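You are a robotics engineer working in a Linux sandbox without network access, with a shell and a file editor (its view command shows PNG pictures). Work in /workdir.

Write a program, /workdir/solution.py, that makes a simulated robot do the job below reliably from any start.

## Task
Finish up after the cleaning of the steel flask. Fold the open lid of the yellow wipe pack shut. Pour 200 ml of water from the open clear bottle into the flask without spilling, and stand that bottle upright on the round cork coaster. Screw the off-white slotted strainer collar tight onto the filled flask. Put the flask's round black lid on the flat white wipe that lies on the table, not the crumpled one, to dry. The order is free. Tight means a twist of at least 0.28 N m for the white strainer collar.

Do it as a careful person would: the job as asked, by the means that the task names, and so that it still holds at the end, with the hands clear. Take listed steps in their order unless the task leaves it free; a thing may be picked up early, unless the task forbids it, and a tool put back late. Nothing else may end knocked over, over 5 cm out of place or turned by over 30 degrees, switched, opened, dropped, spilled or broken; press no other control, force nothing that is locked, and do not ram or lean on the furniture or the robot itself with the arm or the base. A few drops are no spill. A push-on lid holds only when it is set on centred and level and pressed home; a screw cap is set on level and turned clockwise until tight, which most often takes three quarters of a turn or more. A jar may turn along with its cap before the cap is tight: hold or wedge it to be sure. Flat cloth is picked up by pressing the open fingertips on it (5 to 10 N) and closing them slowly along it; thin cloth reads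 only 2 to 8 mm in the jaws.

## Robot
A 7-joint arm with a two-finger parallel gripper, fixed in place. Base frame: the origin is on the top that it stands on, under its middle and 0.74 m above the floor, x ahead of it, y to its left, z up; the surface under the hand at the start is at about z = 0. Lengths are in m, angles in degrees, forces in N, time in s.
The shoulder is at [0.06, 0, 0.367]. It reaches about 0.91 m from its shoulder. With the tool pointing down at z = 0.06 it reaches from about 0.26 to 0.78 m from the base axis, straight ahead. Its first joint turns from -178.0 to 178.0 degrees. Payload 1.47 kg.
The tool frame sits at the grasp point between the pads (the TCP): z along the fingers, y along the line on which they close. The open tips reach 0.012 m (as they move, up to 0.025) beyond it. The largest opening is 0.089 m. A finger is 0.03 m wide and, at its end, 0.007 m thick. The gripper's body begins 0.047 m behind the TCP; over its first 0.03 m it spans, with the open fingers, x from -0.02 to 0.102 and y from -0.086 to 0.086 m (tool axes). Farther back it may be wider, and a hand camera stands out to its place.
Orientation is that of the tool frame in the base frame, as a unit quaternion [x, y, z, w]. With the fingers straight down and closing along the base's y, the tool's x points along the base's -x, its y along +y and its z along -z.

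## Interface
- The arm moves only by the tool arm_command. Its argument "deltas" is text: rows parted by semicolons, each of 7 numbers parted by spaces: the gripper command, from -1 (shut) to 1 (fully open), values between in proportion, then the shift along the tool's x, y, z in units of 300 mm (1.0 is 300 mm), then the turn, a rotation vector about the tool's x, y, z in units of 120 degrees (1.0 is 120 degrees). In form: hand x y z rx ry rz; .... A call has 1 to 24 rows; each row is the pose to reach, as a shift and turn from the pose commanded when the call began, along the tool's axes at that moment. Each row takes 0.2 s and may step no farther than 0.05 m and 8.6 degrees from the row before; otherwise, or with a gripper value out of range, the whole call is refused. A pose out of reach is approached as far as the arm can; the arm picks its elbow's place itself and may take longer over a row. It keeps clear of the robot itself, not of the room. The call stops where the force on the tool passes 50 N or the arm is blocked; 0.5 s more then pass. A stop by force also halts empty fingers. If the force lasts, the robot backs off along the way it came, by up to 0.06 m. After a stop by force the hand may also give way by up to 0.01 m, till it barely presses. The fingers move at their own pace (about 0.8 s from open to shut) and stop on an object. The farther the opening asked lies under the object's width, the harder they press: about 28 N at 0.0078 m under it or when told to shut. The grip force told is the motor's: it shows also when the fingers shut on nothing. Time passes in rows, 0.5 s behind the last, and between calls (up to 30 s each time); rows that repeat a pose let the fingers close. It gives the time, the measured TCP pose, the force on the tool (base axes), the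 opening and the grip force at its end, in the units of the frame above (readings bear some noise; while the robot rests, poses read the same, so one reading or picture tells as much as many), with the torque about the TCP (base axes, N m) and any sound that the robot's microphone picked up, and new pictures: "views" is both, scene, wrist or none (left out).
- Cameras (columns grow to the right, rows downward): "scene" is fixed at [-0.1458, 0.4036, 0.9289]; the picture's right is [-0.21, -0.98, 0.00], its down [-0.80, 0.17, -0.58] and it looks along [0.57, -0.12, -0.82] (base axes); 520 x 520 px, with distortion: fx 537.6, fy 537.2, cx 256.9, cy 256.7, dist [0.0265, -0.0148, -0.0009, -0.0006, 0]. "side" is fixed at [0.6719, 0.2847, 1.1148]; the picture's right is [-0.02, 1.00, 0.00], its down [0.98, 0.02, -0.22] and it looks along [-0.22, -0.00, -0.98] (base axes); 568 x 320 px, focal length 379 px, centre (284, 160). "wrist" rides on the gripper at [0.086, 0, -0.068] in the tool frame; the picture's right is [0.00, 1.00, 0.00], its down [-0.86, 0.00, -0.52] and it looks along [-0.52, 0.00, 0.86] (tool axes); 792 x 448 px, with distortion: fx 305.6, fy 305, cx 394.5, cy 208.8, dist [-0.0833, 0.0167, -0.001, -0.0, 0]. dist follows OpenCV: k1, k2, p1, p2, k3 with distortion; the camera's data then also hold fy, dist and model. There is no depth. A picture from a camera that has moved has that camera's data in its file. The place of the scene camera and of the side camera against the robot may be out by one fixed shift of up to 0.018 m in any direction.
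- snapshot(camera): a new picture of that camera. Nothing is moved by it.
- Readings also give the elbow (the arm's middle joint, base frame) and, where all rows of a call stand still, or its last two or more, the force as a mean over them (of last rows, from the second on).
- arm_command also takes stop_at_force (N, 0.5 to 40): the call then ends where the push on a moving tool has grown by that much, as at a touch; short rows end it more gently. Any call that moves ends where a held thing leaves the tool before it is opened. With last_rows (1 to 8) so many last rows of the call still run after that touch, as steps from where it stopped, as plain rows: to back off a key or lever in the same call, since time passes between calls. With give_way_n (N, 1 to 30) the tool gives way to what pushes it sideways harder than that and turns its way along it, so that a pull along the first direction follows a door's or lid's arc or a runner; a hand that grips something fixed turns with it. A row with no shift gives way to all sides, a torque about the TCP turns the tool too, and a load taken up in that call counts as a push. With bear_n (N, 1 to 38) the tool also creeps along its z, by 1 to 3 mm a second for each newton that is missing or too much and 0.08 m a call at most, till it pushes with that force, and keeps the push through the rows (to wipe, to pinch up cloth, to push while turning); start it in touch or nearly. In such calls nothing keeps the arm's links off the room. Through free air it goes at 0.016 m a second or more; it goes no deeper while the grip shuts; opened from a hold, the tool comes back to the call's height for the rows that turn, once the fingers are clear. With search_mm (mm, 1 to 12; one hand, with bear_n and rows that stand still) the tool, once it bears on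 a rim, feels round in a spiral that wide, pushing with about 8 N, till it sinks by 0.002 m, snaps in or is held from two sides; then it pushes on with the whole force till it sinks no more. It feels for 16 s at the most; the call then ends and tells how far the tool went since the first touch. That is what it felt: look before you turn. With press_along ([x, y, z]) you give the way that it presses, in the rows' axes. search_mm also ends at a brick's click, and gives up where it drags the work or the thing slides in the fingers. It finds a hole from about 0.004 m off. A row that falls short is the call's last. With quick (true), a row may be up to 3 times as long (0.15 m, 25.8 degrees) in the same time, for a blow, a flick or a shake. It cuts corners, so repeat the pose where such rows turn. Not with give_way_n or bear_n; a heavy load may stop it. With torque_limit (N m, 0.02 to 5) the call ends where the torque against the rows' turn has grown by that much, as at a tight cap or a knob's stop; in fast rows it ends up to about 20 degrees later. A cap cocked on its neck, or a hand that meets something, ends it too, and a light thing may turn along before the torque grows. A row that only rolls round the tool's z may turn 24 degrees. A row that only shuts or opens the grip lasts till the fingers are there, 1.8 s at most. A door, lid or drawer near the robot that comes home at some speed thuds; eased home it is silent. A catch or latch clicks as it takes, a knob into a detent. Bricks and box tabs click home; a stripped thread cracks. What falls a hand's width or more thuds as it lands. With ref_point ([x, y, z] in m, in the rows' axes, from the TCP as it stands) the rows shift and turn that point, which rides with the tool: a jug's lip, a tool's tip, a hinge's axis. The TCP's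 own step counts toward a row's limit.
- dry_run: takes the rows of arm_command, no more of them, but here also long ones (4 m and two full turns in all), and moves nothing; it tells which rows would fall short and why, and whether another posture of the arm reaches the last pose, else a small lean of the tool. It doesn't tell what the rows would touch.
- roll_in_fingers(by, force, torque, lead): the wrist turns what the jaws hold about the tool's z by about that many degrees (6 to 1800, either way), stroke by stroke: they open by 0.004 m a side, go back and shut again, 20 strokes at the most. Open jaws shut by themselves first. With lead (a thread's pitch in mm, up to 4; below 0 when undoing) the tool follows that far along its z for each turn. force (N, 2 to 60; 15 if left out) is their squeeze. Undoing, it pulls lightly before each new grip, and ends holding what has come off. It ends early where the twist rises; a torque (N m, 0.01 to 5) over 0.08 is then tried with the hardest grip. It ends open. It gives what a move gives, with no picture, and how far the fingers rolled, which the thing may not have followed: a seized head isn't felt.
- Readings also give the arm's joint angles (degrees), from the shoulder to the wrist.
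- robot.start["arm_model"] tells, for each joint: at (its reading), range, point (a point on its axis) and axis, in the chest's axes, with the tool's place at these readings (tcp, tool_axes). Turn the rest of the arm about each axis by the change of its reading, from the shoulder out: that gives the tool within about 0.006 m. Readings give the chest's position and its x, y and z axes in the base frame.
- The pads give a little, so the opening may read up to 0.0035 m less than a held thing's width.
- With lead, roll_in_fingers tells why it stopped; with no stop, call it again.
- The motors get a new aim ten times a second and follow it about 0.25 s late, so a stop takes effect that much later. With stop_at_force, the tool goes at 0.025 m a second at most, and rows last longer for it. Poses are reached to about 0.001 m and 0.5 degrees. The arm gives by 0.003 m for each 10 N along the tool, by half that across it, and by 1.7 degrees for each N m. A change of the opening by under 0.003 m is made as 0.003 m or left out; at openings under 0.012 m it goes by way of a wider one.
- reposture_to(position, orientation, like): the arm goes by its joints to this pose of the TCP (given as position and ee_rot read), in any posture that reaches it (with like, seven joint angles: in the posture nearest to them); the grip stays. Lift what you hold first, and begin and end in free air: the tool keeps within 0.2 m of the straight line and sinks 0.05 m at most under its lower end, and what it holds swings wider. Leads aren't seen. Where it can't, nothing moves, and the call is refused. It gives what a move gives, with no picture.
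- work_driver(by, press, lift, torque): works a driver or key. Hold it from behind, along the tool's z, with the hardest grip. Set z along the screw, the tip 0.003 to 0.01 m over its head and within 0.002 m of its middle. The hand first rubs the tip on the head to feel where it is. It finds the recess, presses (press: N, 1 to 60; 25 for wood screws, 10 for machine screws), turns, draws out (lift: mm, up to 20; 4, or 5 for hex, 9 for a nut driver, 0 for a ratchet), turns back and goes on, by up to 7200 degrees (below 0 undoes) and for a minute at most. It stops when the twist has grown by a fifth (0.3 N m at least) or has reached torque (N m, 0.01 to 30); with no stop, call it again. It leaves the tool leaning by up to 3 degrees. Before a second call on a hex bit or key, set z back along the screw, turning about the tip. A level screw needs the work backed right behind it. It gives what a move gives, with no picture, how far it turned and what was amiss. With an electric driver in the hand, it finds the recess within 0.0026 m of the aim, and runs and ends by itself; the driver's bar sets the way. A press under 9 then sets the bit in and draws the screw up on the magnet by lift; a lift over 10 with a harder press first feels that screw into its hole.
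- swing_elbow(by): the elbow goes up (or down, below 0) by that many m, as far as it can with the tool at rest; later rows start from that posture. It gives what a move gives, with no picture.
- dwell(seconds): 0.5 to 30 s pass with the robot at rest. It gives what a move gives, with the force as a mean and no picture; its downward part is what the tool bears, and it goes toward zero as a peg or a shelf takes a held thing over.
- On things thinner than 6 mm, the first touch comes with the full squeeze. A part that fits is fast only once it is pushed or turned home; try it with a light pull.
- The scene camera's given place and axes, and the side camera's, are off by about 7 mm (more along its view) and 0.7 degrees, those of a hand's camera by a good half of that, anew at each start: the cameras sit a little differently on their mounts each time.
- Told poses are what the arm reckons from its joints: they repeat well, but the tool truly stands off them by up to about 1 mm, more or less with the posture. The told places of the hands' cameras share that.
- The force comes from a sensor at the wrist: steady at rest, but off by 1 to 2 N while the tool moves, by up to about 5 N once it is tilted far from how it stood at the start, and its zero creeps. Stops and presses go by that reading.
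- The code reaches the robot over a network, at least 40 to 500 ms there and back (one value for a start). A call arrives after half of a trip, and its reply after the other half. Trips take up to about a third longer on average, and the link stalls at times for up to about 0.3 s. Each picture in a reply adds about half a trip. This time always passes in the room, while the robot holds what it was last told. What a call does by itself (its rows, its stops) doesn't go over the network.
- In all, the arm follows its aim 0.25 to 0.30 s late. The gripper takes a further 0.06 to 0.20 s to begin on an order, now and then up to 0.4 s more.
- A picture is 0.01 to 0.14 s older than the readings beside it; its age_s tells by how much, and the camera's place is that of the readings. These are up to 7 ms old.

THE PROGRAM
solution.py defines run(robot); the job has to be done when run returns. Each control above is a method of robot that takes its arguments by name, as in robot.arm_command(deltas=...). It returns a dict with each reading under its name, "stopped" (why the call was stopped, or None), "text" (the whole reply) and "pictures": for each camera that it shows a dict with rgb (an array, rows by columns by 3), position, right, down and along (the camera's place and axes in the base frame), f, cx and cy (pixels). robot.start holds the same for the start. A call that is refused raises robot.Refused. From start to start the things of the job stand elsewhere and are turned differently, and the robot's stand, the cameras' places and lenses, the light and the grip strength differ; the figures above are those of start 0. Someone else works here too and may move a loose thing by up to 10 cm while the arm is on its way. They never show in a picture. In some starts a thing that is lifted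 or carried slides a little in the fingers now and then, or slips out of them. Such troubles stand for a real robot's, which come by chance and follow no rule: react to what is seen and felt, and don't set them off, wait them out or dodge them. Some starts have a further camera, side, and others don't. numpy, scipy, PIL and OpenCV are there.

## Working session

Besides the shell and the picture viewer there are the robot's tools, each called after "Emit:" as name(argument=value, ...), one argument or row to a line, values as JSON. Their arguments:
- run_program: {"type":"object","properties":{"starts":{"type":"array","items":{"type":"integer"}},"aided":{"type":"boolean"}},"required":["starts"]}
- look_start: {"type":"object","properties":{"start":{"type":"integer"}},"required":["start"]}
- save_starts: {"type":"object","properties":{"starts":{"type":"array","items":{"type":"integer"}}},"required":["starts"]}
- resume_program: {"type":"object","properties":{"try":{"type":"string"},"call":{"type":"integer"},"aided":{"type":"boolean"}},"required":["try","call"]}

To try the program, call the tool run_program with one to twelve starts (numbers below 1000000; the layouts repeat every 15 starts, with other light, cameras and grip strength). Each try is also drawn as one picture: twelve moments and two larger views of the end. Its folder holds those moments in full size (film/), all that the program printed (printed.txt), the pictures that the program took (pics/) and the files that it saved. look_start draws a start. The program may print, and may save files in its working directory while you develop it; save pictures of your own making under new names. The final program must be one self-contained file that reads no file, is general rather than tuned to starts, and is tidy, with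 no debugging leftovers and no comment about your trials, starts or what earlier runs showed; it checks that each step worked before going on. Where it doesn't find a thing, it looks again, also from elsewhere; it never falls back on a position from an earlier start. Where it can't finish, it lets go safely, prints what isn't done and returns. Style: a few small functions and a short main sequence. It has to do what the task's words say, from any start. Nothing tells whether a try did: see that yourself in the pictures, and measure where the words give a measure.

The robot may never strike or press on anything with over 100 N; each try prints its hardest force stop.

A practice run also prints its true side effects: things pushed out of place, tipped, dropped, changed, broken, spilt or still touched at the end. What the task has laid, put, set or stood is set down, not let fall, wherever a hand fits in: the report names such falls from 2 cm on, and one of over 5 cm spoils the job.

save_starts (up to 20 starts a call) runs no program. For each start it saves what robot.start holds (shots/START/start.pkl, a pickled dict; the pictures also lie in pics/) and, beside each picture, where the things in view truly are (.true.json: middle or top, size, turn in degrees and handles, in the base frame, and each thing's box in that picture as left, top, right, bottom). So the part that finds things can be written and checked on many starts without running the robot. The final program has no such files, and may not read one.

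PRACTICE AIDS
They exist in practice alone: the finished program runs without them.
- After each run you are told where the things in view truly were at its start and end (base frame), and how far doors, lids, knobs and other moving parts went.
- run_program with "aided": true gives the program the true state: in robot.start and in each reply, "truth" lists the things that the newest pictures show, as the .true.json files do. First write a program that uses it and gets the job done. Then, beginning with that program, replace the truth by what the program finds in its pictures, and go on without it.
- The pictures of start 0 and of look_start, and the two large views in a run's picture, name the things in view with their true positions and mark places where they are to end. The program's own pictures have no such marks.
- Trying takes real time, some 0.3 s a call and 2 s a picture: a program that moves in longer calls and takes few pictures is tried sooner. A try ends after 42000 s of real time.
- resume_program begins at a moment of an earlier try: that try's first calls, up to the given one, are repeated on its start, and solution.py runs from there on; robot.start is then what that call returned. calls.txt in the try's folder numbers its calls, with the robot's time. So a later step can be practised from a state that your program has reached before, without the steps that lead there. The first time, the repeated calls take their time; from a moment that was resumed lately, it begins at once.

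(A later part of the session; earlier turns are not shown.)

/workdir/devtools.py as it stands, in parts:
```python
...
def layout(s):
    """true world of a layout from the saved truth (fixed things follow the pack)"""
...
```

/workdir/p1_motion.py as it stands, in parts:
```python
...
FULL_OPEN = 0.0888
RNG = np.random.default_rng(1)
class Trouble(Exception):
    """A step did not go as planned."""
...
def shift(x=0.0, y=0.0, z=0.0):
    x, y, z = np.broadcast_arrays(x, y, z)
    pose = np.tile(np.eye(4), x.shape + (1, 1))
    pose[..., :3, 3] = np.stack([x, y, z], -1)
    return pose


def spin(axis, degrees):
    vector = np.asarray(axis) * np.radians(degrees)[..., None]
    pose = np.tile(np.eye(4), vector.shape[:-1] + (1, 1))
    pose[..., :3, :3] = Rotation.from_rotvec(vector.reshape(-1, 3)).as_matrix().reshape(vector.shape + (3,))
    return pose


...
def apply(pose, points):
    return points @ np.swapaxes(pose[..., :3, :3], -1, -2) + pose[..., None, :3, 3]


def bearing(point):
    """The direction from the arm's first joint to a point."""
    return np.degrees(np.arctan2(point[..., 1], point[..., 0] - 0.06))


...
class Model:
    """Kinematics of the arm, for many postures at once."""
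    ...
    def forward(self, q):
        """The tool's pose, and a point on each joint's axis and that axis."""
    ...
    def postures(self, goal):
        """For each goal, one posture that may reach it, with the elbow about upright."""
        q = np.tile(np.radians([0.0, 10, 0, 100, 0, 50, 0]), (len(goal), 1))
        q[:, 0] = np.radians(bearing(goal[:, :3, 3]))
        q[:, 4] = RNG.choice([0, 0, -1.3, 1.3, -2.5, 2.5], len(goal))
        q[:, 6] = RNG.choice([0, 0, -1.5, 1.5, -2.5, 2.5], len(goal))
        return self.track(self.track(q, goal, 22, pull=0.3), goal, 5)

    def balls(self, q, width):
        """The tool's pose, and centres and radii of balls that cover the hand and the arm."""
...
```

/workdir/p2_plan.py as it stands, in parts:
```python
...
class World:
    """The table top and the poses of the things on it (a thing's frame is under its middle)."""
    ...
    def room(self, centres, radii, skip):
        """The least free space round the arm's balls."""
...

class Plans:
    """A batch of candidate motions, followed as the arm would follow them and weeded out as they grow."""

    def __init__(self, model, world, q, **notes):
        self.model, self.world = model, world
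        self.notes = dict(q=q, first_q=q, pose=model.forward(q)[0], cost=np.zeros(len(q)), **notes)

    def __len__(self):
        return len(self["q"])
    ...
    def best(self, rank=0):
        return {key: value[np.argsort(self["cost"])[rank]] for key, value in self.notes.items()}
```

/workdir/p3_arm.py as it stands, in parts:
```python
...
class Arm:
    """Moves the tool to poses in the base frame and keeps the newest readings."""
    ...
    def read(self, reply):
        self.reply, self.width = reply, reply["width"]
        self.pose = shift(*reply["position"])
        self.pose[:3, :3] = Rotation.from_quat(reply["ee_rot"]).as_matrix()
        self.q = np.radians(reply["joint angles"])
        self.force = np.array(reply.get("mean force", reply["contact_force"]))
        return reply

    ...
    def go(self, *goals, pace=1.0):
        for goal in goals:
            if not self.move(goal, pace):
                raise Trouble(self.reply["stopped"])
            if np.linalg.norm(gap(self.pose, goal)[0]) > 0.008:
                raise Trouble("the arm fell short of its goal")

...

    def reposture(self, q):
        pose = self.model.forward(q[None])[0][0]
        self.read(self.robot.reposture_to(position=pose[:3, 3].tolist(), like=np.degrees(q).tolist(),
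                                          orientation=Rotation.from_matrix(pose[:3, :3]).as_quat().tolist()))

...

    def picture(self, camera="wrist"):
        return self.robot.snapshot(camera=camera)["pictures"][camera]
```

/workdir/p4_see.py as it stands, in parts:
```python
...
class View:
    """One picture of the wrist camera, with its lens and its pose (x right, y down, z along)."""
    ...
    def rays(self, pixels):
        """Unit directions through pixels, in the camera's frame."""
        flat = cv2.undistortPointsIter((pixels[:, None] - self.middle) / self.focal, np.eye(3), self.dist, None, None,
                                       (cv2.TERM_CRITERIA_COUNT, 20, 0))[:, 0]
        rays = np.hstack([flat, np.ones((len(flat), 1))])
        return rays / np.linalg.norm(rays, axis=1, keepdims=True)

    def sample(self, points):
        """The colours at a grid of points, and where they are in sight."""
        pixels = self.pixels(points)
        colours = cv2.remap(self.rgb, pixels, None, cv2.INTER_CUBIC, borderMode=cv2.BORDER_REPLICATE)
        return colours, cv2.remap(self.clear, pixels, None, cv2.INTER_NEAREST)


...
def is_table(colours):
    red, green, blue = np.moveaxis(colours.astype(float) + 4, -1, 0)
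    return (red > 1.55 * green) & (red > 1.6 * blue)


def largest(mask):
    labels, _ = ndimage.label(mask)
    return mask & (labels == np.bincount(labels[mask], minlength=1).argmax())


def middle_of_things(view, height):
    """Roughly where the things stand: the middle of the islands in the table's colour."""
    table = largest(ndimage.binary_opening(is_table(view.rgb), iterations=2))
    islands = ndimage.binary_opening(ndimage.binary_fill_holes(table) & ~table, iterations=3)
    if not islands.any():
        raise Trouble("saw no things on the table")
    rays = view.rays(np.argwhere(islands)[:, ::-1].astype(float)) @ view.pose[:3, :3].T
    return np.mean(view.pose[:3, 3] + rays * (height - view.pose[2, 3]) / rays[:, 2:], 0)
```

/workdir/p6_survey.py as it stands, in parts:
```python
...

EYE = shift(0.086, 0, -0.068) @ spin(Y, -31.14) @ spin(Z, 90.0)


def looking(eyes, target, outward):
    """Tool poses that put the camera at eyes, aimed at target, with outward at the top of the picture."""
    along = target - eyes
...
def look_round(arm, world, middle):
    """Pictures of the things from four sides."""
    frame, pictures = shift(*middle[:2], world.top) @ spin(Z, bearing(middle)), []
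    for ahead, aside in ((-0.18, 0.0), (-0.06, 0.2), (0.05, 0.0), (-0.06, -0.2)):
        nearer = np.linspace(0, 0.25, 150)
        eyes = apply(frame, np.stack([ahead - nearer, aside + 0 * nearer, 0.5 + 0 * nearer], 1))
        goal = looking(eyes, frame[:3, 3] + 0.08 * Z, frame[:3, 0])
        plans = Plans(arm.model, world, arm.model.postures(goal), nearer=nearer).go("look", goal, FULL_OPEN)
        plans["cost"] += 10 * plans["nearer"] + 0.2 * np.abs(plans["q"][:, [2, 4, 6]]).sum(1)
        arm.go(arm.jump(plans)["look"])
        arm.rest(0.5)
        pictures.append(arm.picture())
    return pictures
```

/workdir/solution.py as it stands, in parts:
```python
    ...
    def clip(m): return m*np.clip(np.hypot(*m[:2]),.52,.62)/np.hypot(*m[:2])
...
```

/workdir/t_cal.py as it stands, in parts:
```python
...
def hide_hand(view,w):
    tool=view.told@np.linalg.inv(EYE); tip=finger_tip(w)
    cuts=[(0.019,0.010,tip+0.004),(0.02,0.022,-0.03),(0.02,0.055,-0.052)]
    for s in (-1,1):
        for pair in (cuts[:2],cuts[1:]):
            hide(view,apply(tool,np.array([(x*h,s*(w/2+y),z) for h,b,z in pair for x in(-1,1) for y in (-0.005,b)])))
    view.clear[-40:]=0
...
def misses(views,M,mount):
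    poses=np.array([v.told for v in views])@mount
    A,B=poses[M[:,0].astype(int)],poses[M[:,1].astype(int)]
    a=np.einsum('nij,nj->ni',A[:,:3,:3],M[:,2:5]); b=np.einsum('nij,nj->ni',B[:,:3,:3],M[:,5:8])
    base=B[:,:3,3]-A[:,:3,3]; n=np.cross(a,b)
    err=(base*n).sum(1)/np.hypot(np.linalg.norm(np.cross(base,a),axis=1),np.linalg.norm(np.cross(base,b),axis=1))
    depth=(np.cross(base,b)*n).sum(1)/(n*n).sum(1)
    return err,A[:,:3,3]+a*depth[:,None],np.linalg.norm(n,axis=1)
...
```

View /workdir/v/f.png

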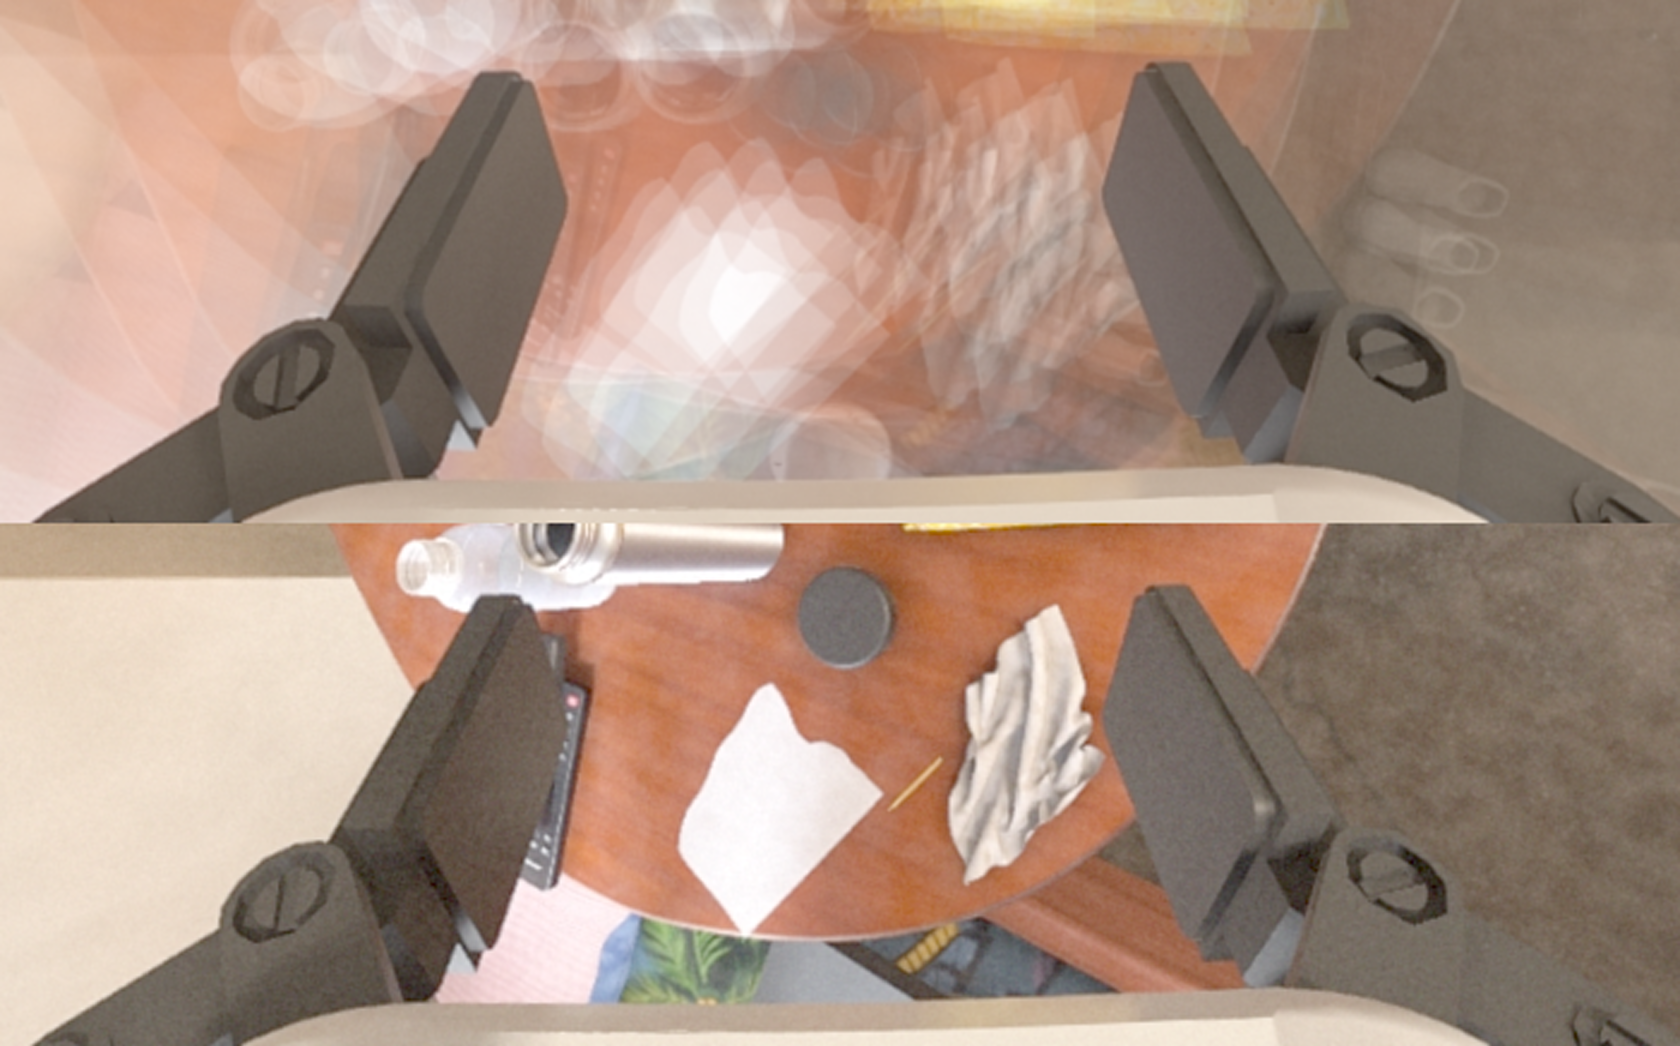

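```bash
cd /workdir && cat > t_cov.py <<'E'
from devtools import *
from p6_survey import *
from t_cal import hide_hand
def pic(pose):
    return dict(rgb=np.zeros((448,792,3),np.uint8),position=pose[:3,3],right=pose[:3,0],down=pose[:3,1],along=pose[:3,2],f=305.6,cx=394.5,cy=208.8,dist=[-0.0833,0.0167,-0.001,0,0])
def views_for(model,world,middle,WISH):
    frame=shift(*middle[:2], world.top) @ spin(Z, bearing(middle)); out=[]
    for ahead,aside,roll,to in WISH:
        nearer=np.linspace(0,0.25,150)
        eyes = apply(frame, np.stack([ahead - nearer, aside + 0 * nearer, 0.5 + 0 * nearer], 1))
        goal = looking(eyes, (frame@(to,0,0.08,1))[:3], (frame@spin(Z,roll))[:3, 0])
        try: plans = Plans(model, world, model.postures(goal), nearer=nearer).go("look", goal, FULL_OPEN)
        except Trouble: out.append(None); continue
        plans["cost"] += 10 * plans["nearer"] + 0.2 * np.abs(plans["q"][:, [2, 4, 6]]).sum(1)
        b=plans.best(); v=View(pic(b['look']@EYE)); hide_hand(v,FULL_OPEN); v.nearer=b['nearer']; v.q=b['q']; out.append(v)
    return out
WISH=[(-0.18,0,0,0),(-0.08,0.2,-70,-0.05),(0.05,0,0,0),(-0.08,-0.2,70,-0.05),(-0.1,0.0,90,-0.2),(-0.1,0,-90,-0.2)]
for s in range(15):
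    W=layout(s); st=pickle.load(open(f'shots/{s}/start.pkl','rb')); model=Model(st)
    m=np.mean([W.at[n][:3,3] for n in ('pack','flask','bottle','lid','collar','wipe','cup','capped bottle')],0); m=m*np.clip(np.hypot(*m[:2]),.52,.62)/np.hypot(*m[:2])
    V=views_for(model,W,m,WISH)
    row=[]
    for n in ('coaster','wipe','pack','lid','collar'):
        ring=apply(W.at[n],np.array([(0.05*np.cos(a),0.05*np.sin(a),0) for a in np.arange(12)*np.pi/6]))[None]
        row.append(n+' '+''.join('-' if v is None else str(min(9,int(v.sample(ring)[1].mean()*9.5))) for v in V))
    print(s,W.top,*row,[None if v is None else round(float(v.nearer),2) for v in V])
E
python3 t_cov.py
```

```text
0 0.0 coaster 031999 wipe 999149 pack 929994 lid 999999 collar 999998 [0.0, 0.0, 0.0, 0.0, 0.0, 0.0]
1 0.27 coaster 989999 wipe 979799 pack 999509 lid 999999 collar 999999 [0.0, 0.0, 0.0, 0.0, 0.04, 0.04]
2 0.27 coaster 997995 wipe 759799 pack 999409 lid 999999 collar 999999 [0.01, 0.0, 0.0, 0.0, 0.04, 0.04]
3 0.0 coaster 000964 wipe 999039 pack 929993 lid 999999 collar 999998 [0.0, 0.0, 0.0, 0.0, 0.0, 0.0]
4 0.0 coaster 000964 wipe 999349 pack 939995 lid 999999 collar 999997 [0.02, 0.0, 0.0, 0.0, 0.0, 0.0]
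5 0.0 coaster 000993 wipe 999039 pack 939994 lid 999999 collar 999998 [0.01, 0.0, 0.0, 0.0, 0.0, 0.0]
6 0.27 coaster 999999 wipe 759799 pack 799629 lid 999999 collar 999999 [0.0, 0.01, 0.0, 0.01, 0.05, 0.05]
7 0.27 coaster 997999 wipe 999999 pack 999409 lid 999999 collar 999999 [0.0, 0.01, 0.0, 0.01, 0.05, 0.05]
8 0.27 coaster 996999 wipe 759799 pack 699729 lid 999999 collar 999999 [0.0, 0.01, 0.0, 0.01, 0.06, 0.05]
9 0.27 coaster 969972 wipe 879699 pack 999009 lid 999979 collar 999999 [0.01, 0.0, 0.0, 0.0, 0.04, 0.04]
10 0.27 coaster 999999 wipe 869799 pack 799509 lid 999999 collar 999999 [0.0, 0.0, 0.0, 0.0, 0.04, 0.04]
11 0.0 coaster 000999 wipe 999469 pack 909993 lid 999999 collar 999998 [0.0, 0.0, 0.0, 0.0, 0.0, 0.0]
12 0.0 coaster 030999 wipe 999149 pack 929994 lid 999999 collar 999998 [0.0, 0.0, 0.0, 0.0, 0.0, 0.0]
13 0.0 coaster 000996 wipe 999139 pack 939995 lid 999999 collar 999998 [0.0, 0.0, 0.0, 0.0, 0.0, 0.0]
14 0.0 coaster 000999 wipe 999469 pack 909993 lid 999999 collar 999997 [0.0, 0.0, 0.0, 0.0, 0.0, 0.0]
```

```bash
cd /workdir && python3 - <<'E'
import re
s=open('p6_survey.py').read()
s=s.replace('''    """Pictures of the things from four sides."""''','''    """Pictures of the things from six places."""''')
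s=s.replace('''    for ahead, aside in ((-0.18, 0.0), (-0.06, 0.2), (0.05, 0.0), (-0.06, -0.2)):''','''    for ahead, aside, roll, aimed in LOOKOUTS:''')
s=s.replace('''frame[:3, 3] + 0.08 * Z, frame[:3, 0])''','''(frame @ (aimed, 0, 0.08, 1))[:3], (frame @ spin(Z, roll))[:3, 0])''')
s=s.replace('''spin(Z, 90.0)
''','''spin(Z, 90.0)
# Where the camera goes from the middle of the things (ahead, aside), its roll, and how far ahead it is aimed.
LOOKOUTS = ((-0.15, 0.06, -90, -0.22), (-0.06, 0.2, -65, -0.03), (-0.18, 0.0, 0, 0.0),
            (0.05, 0.0, 0, 0.0), (-0.06, -0.2, 65, -0.03), (-0.15, -0.06, 90, -0.22))
''',1)
open('p6_survey.py','w').write(s)
E
cat p6_survey.py | sed -n 1,12p
```

```text
from p4_see import *
from p5_pour import *
# ---------------------------------------------------------------- looking round

EYE = shift(0.086, 0, -0.068) @ spin(Y, -31.14) @ spin(Z, 90.0)
# Where the camera goes from the middle of the things (ahead, aside), its roll, and how far ahead it is aimed.
LOOKOUTS = ((-0.15, 0.06, -90, -0.22), (-0.06, 0.2, -65, -0.03), (-0.18, 0.0, 0, 0.0),
            (0.05, 0.0, 0, 0.0), (-0.06, -0.2, 65, -0.03), (-0.15, -0.06, 90, -0.22))


def looking(eyes, target, outward):
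    """Tool poses that put the camera at eyes, aimed at target, with outward at the top of the picture."""
```

Emit:
run_program(
  starts=[30],
)

```text
start 30: the program crashed; ended at 8 s after 10 calls; force stops 0; side effects: none; picture: runs/022_start30/film.png
truly, at the start (base frame, m): wipe pack lid middle [0.571, 0.49, 0.075], turned to 115.0 degrees (shut 0.0, open 150.0); water bottle middle [0.62, 0.131, 0.09], turned 135.0 degrees; steel flask middle [0.519, 0.188, 0.107], turned -3.0 degrees; coaster middle [0.198, 0.331, 0.003], turned 127.0 degrees; black flask lid middle [0.686, 0.304, 0.013], turned 135.0 degrees; folded wipe middle [0.769, 0.155, 0.001], its own corners [[0.769, 0.065, 0.0], [0.677, 0.202, 0.0], [0.734, 0.228, 0.0], [0.77, 0.072, 0.001]], 63% lying open; blue bottle cap middle [0.428, 0.123, 0.159], turned 135.0 degrees
truly, at the end (base frame, m): wipe pack lid middle [0.571, 0.49, 0.075], turned to 115.0 degrees (shut 0.0, open 150.0); water bottle middle [0.62, 0.131, 0.09], turned 135.0 degrees; steel flask middle [0.519, 0.188, 0.107], turned -3.0 degrees; coaster middle [0.198, 0.331, 0.003], turned 127.0 degrees; black flask lid middle [0.686, 0.304, 0.013], turned 135.0 degrees; folded wipe middle [0.769, 0.155, 0.001], its own corners [[0.769, 0.065, 0.0], [0.677, 0.202, 0.0], [0.734, 0.228, 0.0], [0.77, 0.072, 0.001]], 63% lying open
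truly, parts that move: wipe pack lid turns from 0 (shut) to 150 (open) degrees: 115 at the start, 115 to 115 on the way, 115 at the end
refused [ 88.  -8.   9. 104. -27. 112. 117.] [ 16. -96.  57. 123.  21.  85.  69.]
refused [ 88.  -8.   9. 104. -27. 112. 117.] [ 19. -72.  66. 119.   4.  80.  80.]
refused [ 88.  -8.   9. 104. -27. 112. 117.] [  5. -57.  81.  96. 168. -82. -80.]
refused [ 88.  -8.   9. 104. -27. 112. 117.] [  7. -58.  80.  97. 168. -82. -79.]
refused [ 88.  -8.   9. 104. -27. 112. 117.] [  8. -58.  79.  98. 168. -82. -78.]
refused [ 88.  -8.   9. 104. -27. 112. 117.] [  8. -58.  79.  98. 168. -82. -78.]
Traceback (most recent call last):
  File "solution.py", line 11, in run
    P=look_round(a,W,m); W.top=0.27 if W.top>.2 else 0
  File "/workdir/p6_survey.py", line 31, in look_round
    arm.go(arm.jump(plans)["look"])
           ~~~~~~~~^^^^^^^
  File "/workdir/p3_arm.py", line 70, in jump
    raise Trouble("found no way into a working posture")
p1_motion.Trouble: found no way into a working posture
```

```bash
cd /workdir && cat runs/022_start30/calls.txt; cat > t_j.py <<'E'
from devtools import *
from p6_survey import *
st=pickle.load(open('shots/0/start.pkl','rb')); m=Model(st)
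print(np.array(st['arm_model']['range']))
for a,b in (([40,-13,6,64,2,129,-134],[18,-47,2,126,4,46,-3]),([88,-8,9,104,-27,112,117],[16,-96,57,123,21,85,69]),([88,-8,9,104,-27,112,117],[19,-72,66,119,4,80,80]),([88,-8,9,104,-27,112,117],[5,-57,81,96,168,-82,-80])):
    q=np.radians(np.linspace(a,b,21)); pose,c,r=m.balls(q,FULL_OPEN); p=pose[:,:3,3]
    d=p[-1]-p[0]; off=np.linalg.norm(np.cross(p-p[0],d),axis=1)/np.linalg.norm(d)
    W=World(); W.top=-1
    print(p[0].round(2),p[-1].round(2),'off',off.max().round(2),'sink',(min(p[0,2],p[-1,2])-p[:,2].min()).round(3),'room',W.room(c,r,()).min().round(3))
E
python3 t_j.py; grep -rh "found no way" runs/*/printed.txt | sort | uniq -c | cut -c1-400
```

```text
1 5.9 s reposture_to
2 6.9 s arm_command
3 7.9 s dwell
4 8.0 s snapshot
[[-175.  175.]
 [-116.  118.]
 [-175.  175.]
 [  -3.  181.]
 [-175.  175.]
 [ -95.  178.]
 [-175.  175.]]
[0.24 0.21 0.69] [0.42 0.14 0.67] off 0.04 sink 0.0 room 0.087
[0.14 0.33 0.48] [0.02 0.34 0.49] off 0.12 sink 0.0 room -0.052
[0.14 0.33 0.48] [0.04 0.37 0.48] off 0.1 sink 0.0 room -0.055
[0.14 0.33 0.48] [0.01 0.32 0.5 ] off 0.39 sink 0.004 room -0.055
      1     raise Trouble("found no way into a working posture")
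      3 Refused: it found no way there; nothing moved
      1 p1_motion.Trouble: found no way into a working posture
```

```bash
cd /workdir && cat > t_h.py <<'E'
from devtools import *
from p6_survey import *
import glob
ims=[]
fs=['runs/022_start30/pics/000_scene.png']+[f'shots/{s}/pics/000_scene.png' for s in (1,2,4,5,7,9,11,13,14,16,18)]
fs=[f if glob.glob(f) else glob.glob(f.rsplit('/',1)[0]+'/*scene.png')[0] for f in fs]
for f in fs:
    rgb=cv2.imread(f)[...,::-1].copy()
    table = largest(ndimage.binary_opening(is_table(rgb), iterations=2))
    islands = ndimage.binary_opening(ndimage.binary_fill_holes(table) & ~table, iterations=3)
    for m,c in ((table,(0,255,0)),(islands,(0,0,255))):
        cv2.drawContours(rgb,cv2.findContours(m.astype(np.uint8),cv2.RETR_EXTERNAL,cv2.CHAIN_APPROX_NONE)[0],-1,c,2)
    ims.append(cv2.resize(rgb,(380,380),interpolation=cv2.INTER_AREA))
cv2.imwrite('v/h.png',np.vstack([np.hstack(ims[i:i+4]) for i in (0,4,8)])[...,::-1])
E
python3 t_h.py
```

```text
(no output)
```

View /workdir/v/h.png

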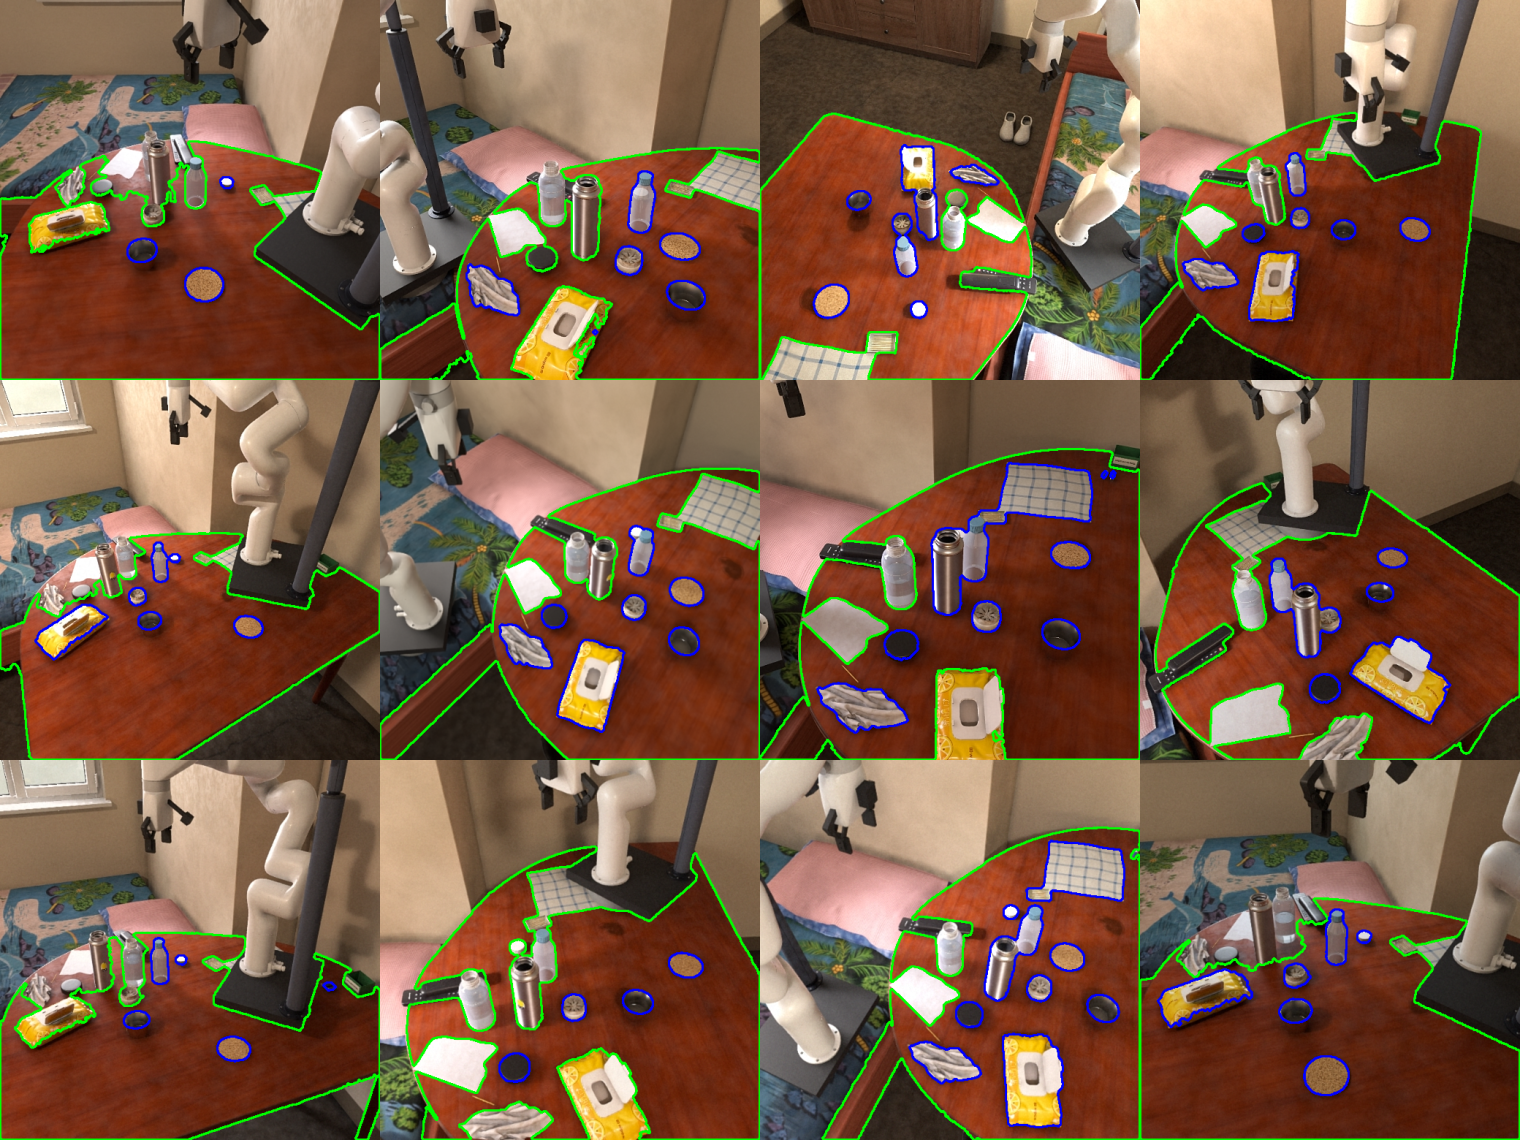

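```bash
cd /workdir && python3 - <<'E'
s=open('p3_arm.py').read()
a=s.index('    def reposture(self, q):'); b=s.index('    def picture(self')
s=s[:a]+'''    def swing(self, goal):
        """Go to a posture on a straight line in the joints, in short legs."""
        for q in np.linspace(self.q, goal, int(np.abs(goal - self.q).max() / 1.2) + 2)[1:]:
            pose = self.model.forward(q[None])[0][0]
            self.read(self.robot.reposture_to(position=pose[:3, 3].tolist(), like=np.degrees(q).tolist(),
                                              orientation=Rotation.from_matrix(pose[:3, :3]).as_quat().tolist()))

    def jump(self, plans):
        """Take up the first posture of the cheapest plan to which there is a clear swing."""
        for rank in np.resize(np.unique(np.geomspace(1, len(plans), 15).astype(int)) - 1, 15):
            plan = plans.best(rank)
            try:
                for q in clear_swing(self.model, plans.world, self.q, plan["first_q"]):
                    self.swing(q)
                return plan
            except (Trouble, self.robot.Refused) as error:
                print('refused',error,np.degrees(self.q).round(),np.degrees(plan["first_q"]).round())
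                continue
        raise Trouble("found no way into a working posture")

'''+s[b:]
open('p3_arm.py','w').write(s)
s=open('p2_plan.py').read()
s=s.replace('''class Plans:''','''def clear_swing(model, world, start, goal):
    """The postures, a detour if need be and the goal, through which the arm swings clear of everything."""
    detour = np.linspace(0, 0.8, 120)[:, None] * RNG.normal(size=(120, 7))
    via = np.clip((start + goal) / 2 + detour, *model.limits.T)
    path = np.concatenate([np.linspace(start, via, 12), np.linspace(via, goal, 12)])
    free = world.room(*model.balls(path.reshape(-1, 7), FULL_OPEN)[1:], ()).reshape(24, -1)
    clear = free.min(0) > min(0.04, free[[0, -1], 0].min() - 0.005)
    if not clear.any():
        raise Trouble("found no clear swing")
    return [goal] if clear[0] else [via[clear.argmax()], goal]


class Plans:''')
open('p2_plan.py','w').write(s)
s=open('p4_see.py').read()
a=s.index('def middle_of_things')
s=s[:a]+'''def is_yellow(colours):
    red, green, blue = np.moveaxis(colours.astype(float) + 4, -1, 0)
    return (green > 0.62 * red) & (green > 2.6 * blue) & (red > green) & (red > 70)


def first_hint(view, height):
    """Roughly where the things stand: between the yellow pack and the middle of the picture."""
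    yellow = largest(ndimage.binary_opening(is_yellow(view.rgb), iterations=2))
    pixel = (np.argwhere(yellow).mean(0)[::-1] + view.middle) / 2 if yellow.any() else view.middle
    ray = view.pose[:3, :3] @ view.rays(pixel[None])[0]
    return view.pose[:3, 3] + ray * (height - view.pose[2, 3]) / ray[2]
'''
open('p4_see.py','w').write(s)
s=open('p6_survey.py').read()
s=s.replace("nearer = np.linspace(0, 0.25, 150)","nearer = np.linspace(-0.1, 0.25, 200)").replace('10 * plans["nearer"]','10 * np.abs(plans["nearer"])').replace("[2, 4, 6]]).sum(1)","[1, 2, 4]]).sum(1)")
open('p6_survey.py','w').write(s)
E
cat > t_h.py <<'E'
from devtools import *
from p6_survey import *
for s in range(20):
    st=pickle.load(open(f'shots/{s}/start.pkl','rb')); W=layout(s)
    m=np.mean([W.at[n][:3,3] for n in ('pack','flask','bottle','lid','collar','wipe')],0)
    h=first_hint(View(st['pictures']['scene']),st['position'][2]-.42)
    print(s,round(st['position'][2]-.42-W.top,2),bearing(m).round(),bearing(h).round(),np.hypot(*m[:2]).round(2),np.hypot(*h[:2]).round(2),bearing(np.array(st['position'])).round())
E
python3 t_h.py
```

```text
0 0.13 25.0 42.0 0.66 0.56 36.0
1 0.0 29.0 20.0 0.54 0.55 48.0
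2 0.0 -22.0 -32.0 0.56 0.61 -57.0
3 0.05 25.0 41.0 0.68 0.61 55.0
4 0.06 23.0 42.0 0.6 0.61 55.0
5 0.09 26.0 45.0 0.67 0.6 -9.0
6 0.0 30.0 18.0 0.56 0.55 5.0
7 0.0 -12.0 -23.0 0.59 0.62 7.0
8 0.0 28.0 19.0 0.59 0.57 -3.0
9 0.0 -39.0 -40.0 0.55 0.63 -1.0
10 0.0 29.0 18.0 0.55 0.57 27.0
11 0.12 18.0 35.0 0.62 0.64 14.0
12 0.03 25.0 39.0 0.66 0.64 17.0
13 0.1 25.0 41.0 0.61 0.56 20.0
14 0.05 20.0 35.0 0.69 0.65 16.0
15 0.12 25.0 39.0 0.66 0.67 30.0
16 0.0 29.0 19.0 0.54 0.57 72.0
17 0.0 -22.0 -26.0 0.56 0.57 -36.0
18 0.13 25.0 47.0 0.68 0.64 63.0
19 0.1 23.0 40.0 0.6 0.51 -13.0
```

```bash
cd /workdir && cat > solution.py <<'E'
import sys,os; sys.path.insert(0,'/workdir')
from devtools import *
from p6_survey import *
def which(robot):
    import re
    return int(re.search(r'start(\d+)',os.getcwd()).group(1)) if 'start' in os.getcwd() else None
def run(robot):
    a=Arm(robot); W=World(); W.top=a.pose[2,3]-.42
    def clip(m): return m*np.clip(np.hypot(*m[:2]),.52,.62)/np.hypot(*m[:2])
    m=clip(first_hint(View(robot.start['pictures']['scene']),W.top))
    P=look_round(a,W,m); W.top=0.27 if W.top>.2 else 0
    m=clip(m@spin(Z,15 if W.top==0 else -9)[:3,:3])
    P+=look_round(a,W,m)
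    pickle.dump(P,open('survey.pkl','wb'))
E
```

```text
(no output)
```

Emit:
run_program(
  starts=[30],
)

```text
start 30: the program ran to its end; ended at 70 s after 59 calls; force stops 0; side effects: none; picture: runs/023_start30/film.png
truly, at the start (base frame, m): wipe pack lid middle [0.571, 0.49, 0.075], turned to 115.0 degrees (shut 0.0, open 150.0); water bottle middle [0.62, 0.131, 0.09], turned 135.0 degrees; steel flask middle [0.519, 0.188, 0.107], turned -3.0 degrees; coaster middle [0.198, 0.331, 0.003], turned 127.0 degrees; black flask lid middle [0.686, 0.304, 0.013], turned 135.0 degrees; folded wipe middle [0.769, 0.155, 0.001], its own corners [[0.769, 0.065, 0.0], [0.677, 0.202, 0.0], [0.734, 0.228, 0.0], [0.77, 0.072, 0.001]], 63% lying open; blue bottle cap middle [0.428, 0.123, 0.159], turned 135.0 degrees
truly, at the end (base frame, m): wipe pack lid middle [0.571, 0.49, 0.075], turned to 115.0 degrees (shut 0.0, open 150.0); water bottle middle [0.62, 0.131, 0.09], turned 135.0 degrees; steel flask middle [0.519, 0.188, 0.107], turned -3.0 degrees; coaster middle [0.198, 0.331, 0.003], turned 127.0 degrees; black flask lid middle [0.686, 0.304, 0.013], turned 135.0 degrees; folded wipe middle [0.769, 0.155, 0.001], its own corners [[0.769, 0.065, 0.0], [0.677, 0.202, 0.0], [0.734, 0.228, 0.0], [0.77, 0.072, 0.001]], 63% lying open; blue bottle cap middle [0.428, 0.123, 0.159], turned 135.0 degrees; frosted bottle middle [0.428, 0.123, 0.082], turned 135.0 degrees; white bottle cap middle [0.41, -0.014, 0.009], turned 135.0 degrees; white strainer collar middle [0.467, 0.269, 0.019], turned 135.0 degrees; rounded remote control middle [0.631, -0.03, 0.025], turned 150.0 degrees; new toothpick middle [0.294, -0.036, 0.002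], turned 155.0 degrees; battery cover middle [0.672, -0.054, 0.033], turned 150.0 degrees; new toothpick middle [0.291, -0.041, 0.002], turned 156.0 degrees; new toothpick middle [0.291, -0.046, 0.002], turned 155.0 degrees; new toothpick middle [0.287, -0.051, 0.002], turned 154.0 degrees
truly, parts that move: wipe pack lid turns from 0 (shut) to 150 (open) degrees: 115 at the start, 115 to 115 on the way, 115 at the end; flat remote number six key slides from 0 (shut) to 1 (open) mm: -0 at the start, -0 to -0 on the way, -0 at the end; flat remote brighter key slides from 0 (shut) to 1 (open) mm: -0 at the start, -0 to -0 on the way, -0 at the end; flat remote channel up key slides from 0 (shut) to 1 (open) mm: -0 at the start, -0 to -0 on the way, -0 at the end; flat remote volume down key slides from 0 (shut) to 1 (open) mm: -0 at the start, -0 to -0 on the way, -0 at the end; flat remote channel down key slides from 0 (shut) to 1 (open) mm: -0 at the start, -0 to -0 on the way, -0 at the end; flat remote power key slides from 0 (shut) to 1 (open) mm: -0 at the start, -0 to -0 on the way, -0 at the end; flat remote number three key slides from 0 (shut) to 1 (open) mm: -0 at the start, -0 to -0 on the way, -0 at the end
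```

```bash
cd /workdir
ls runs | tail -3; ls runs/023_start30
```

```text
021_start21
022_start30
023_start30
calls.txt
film
film.png
pics
printed.txt
solution.py
survey.pkl
```

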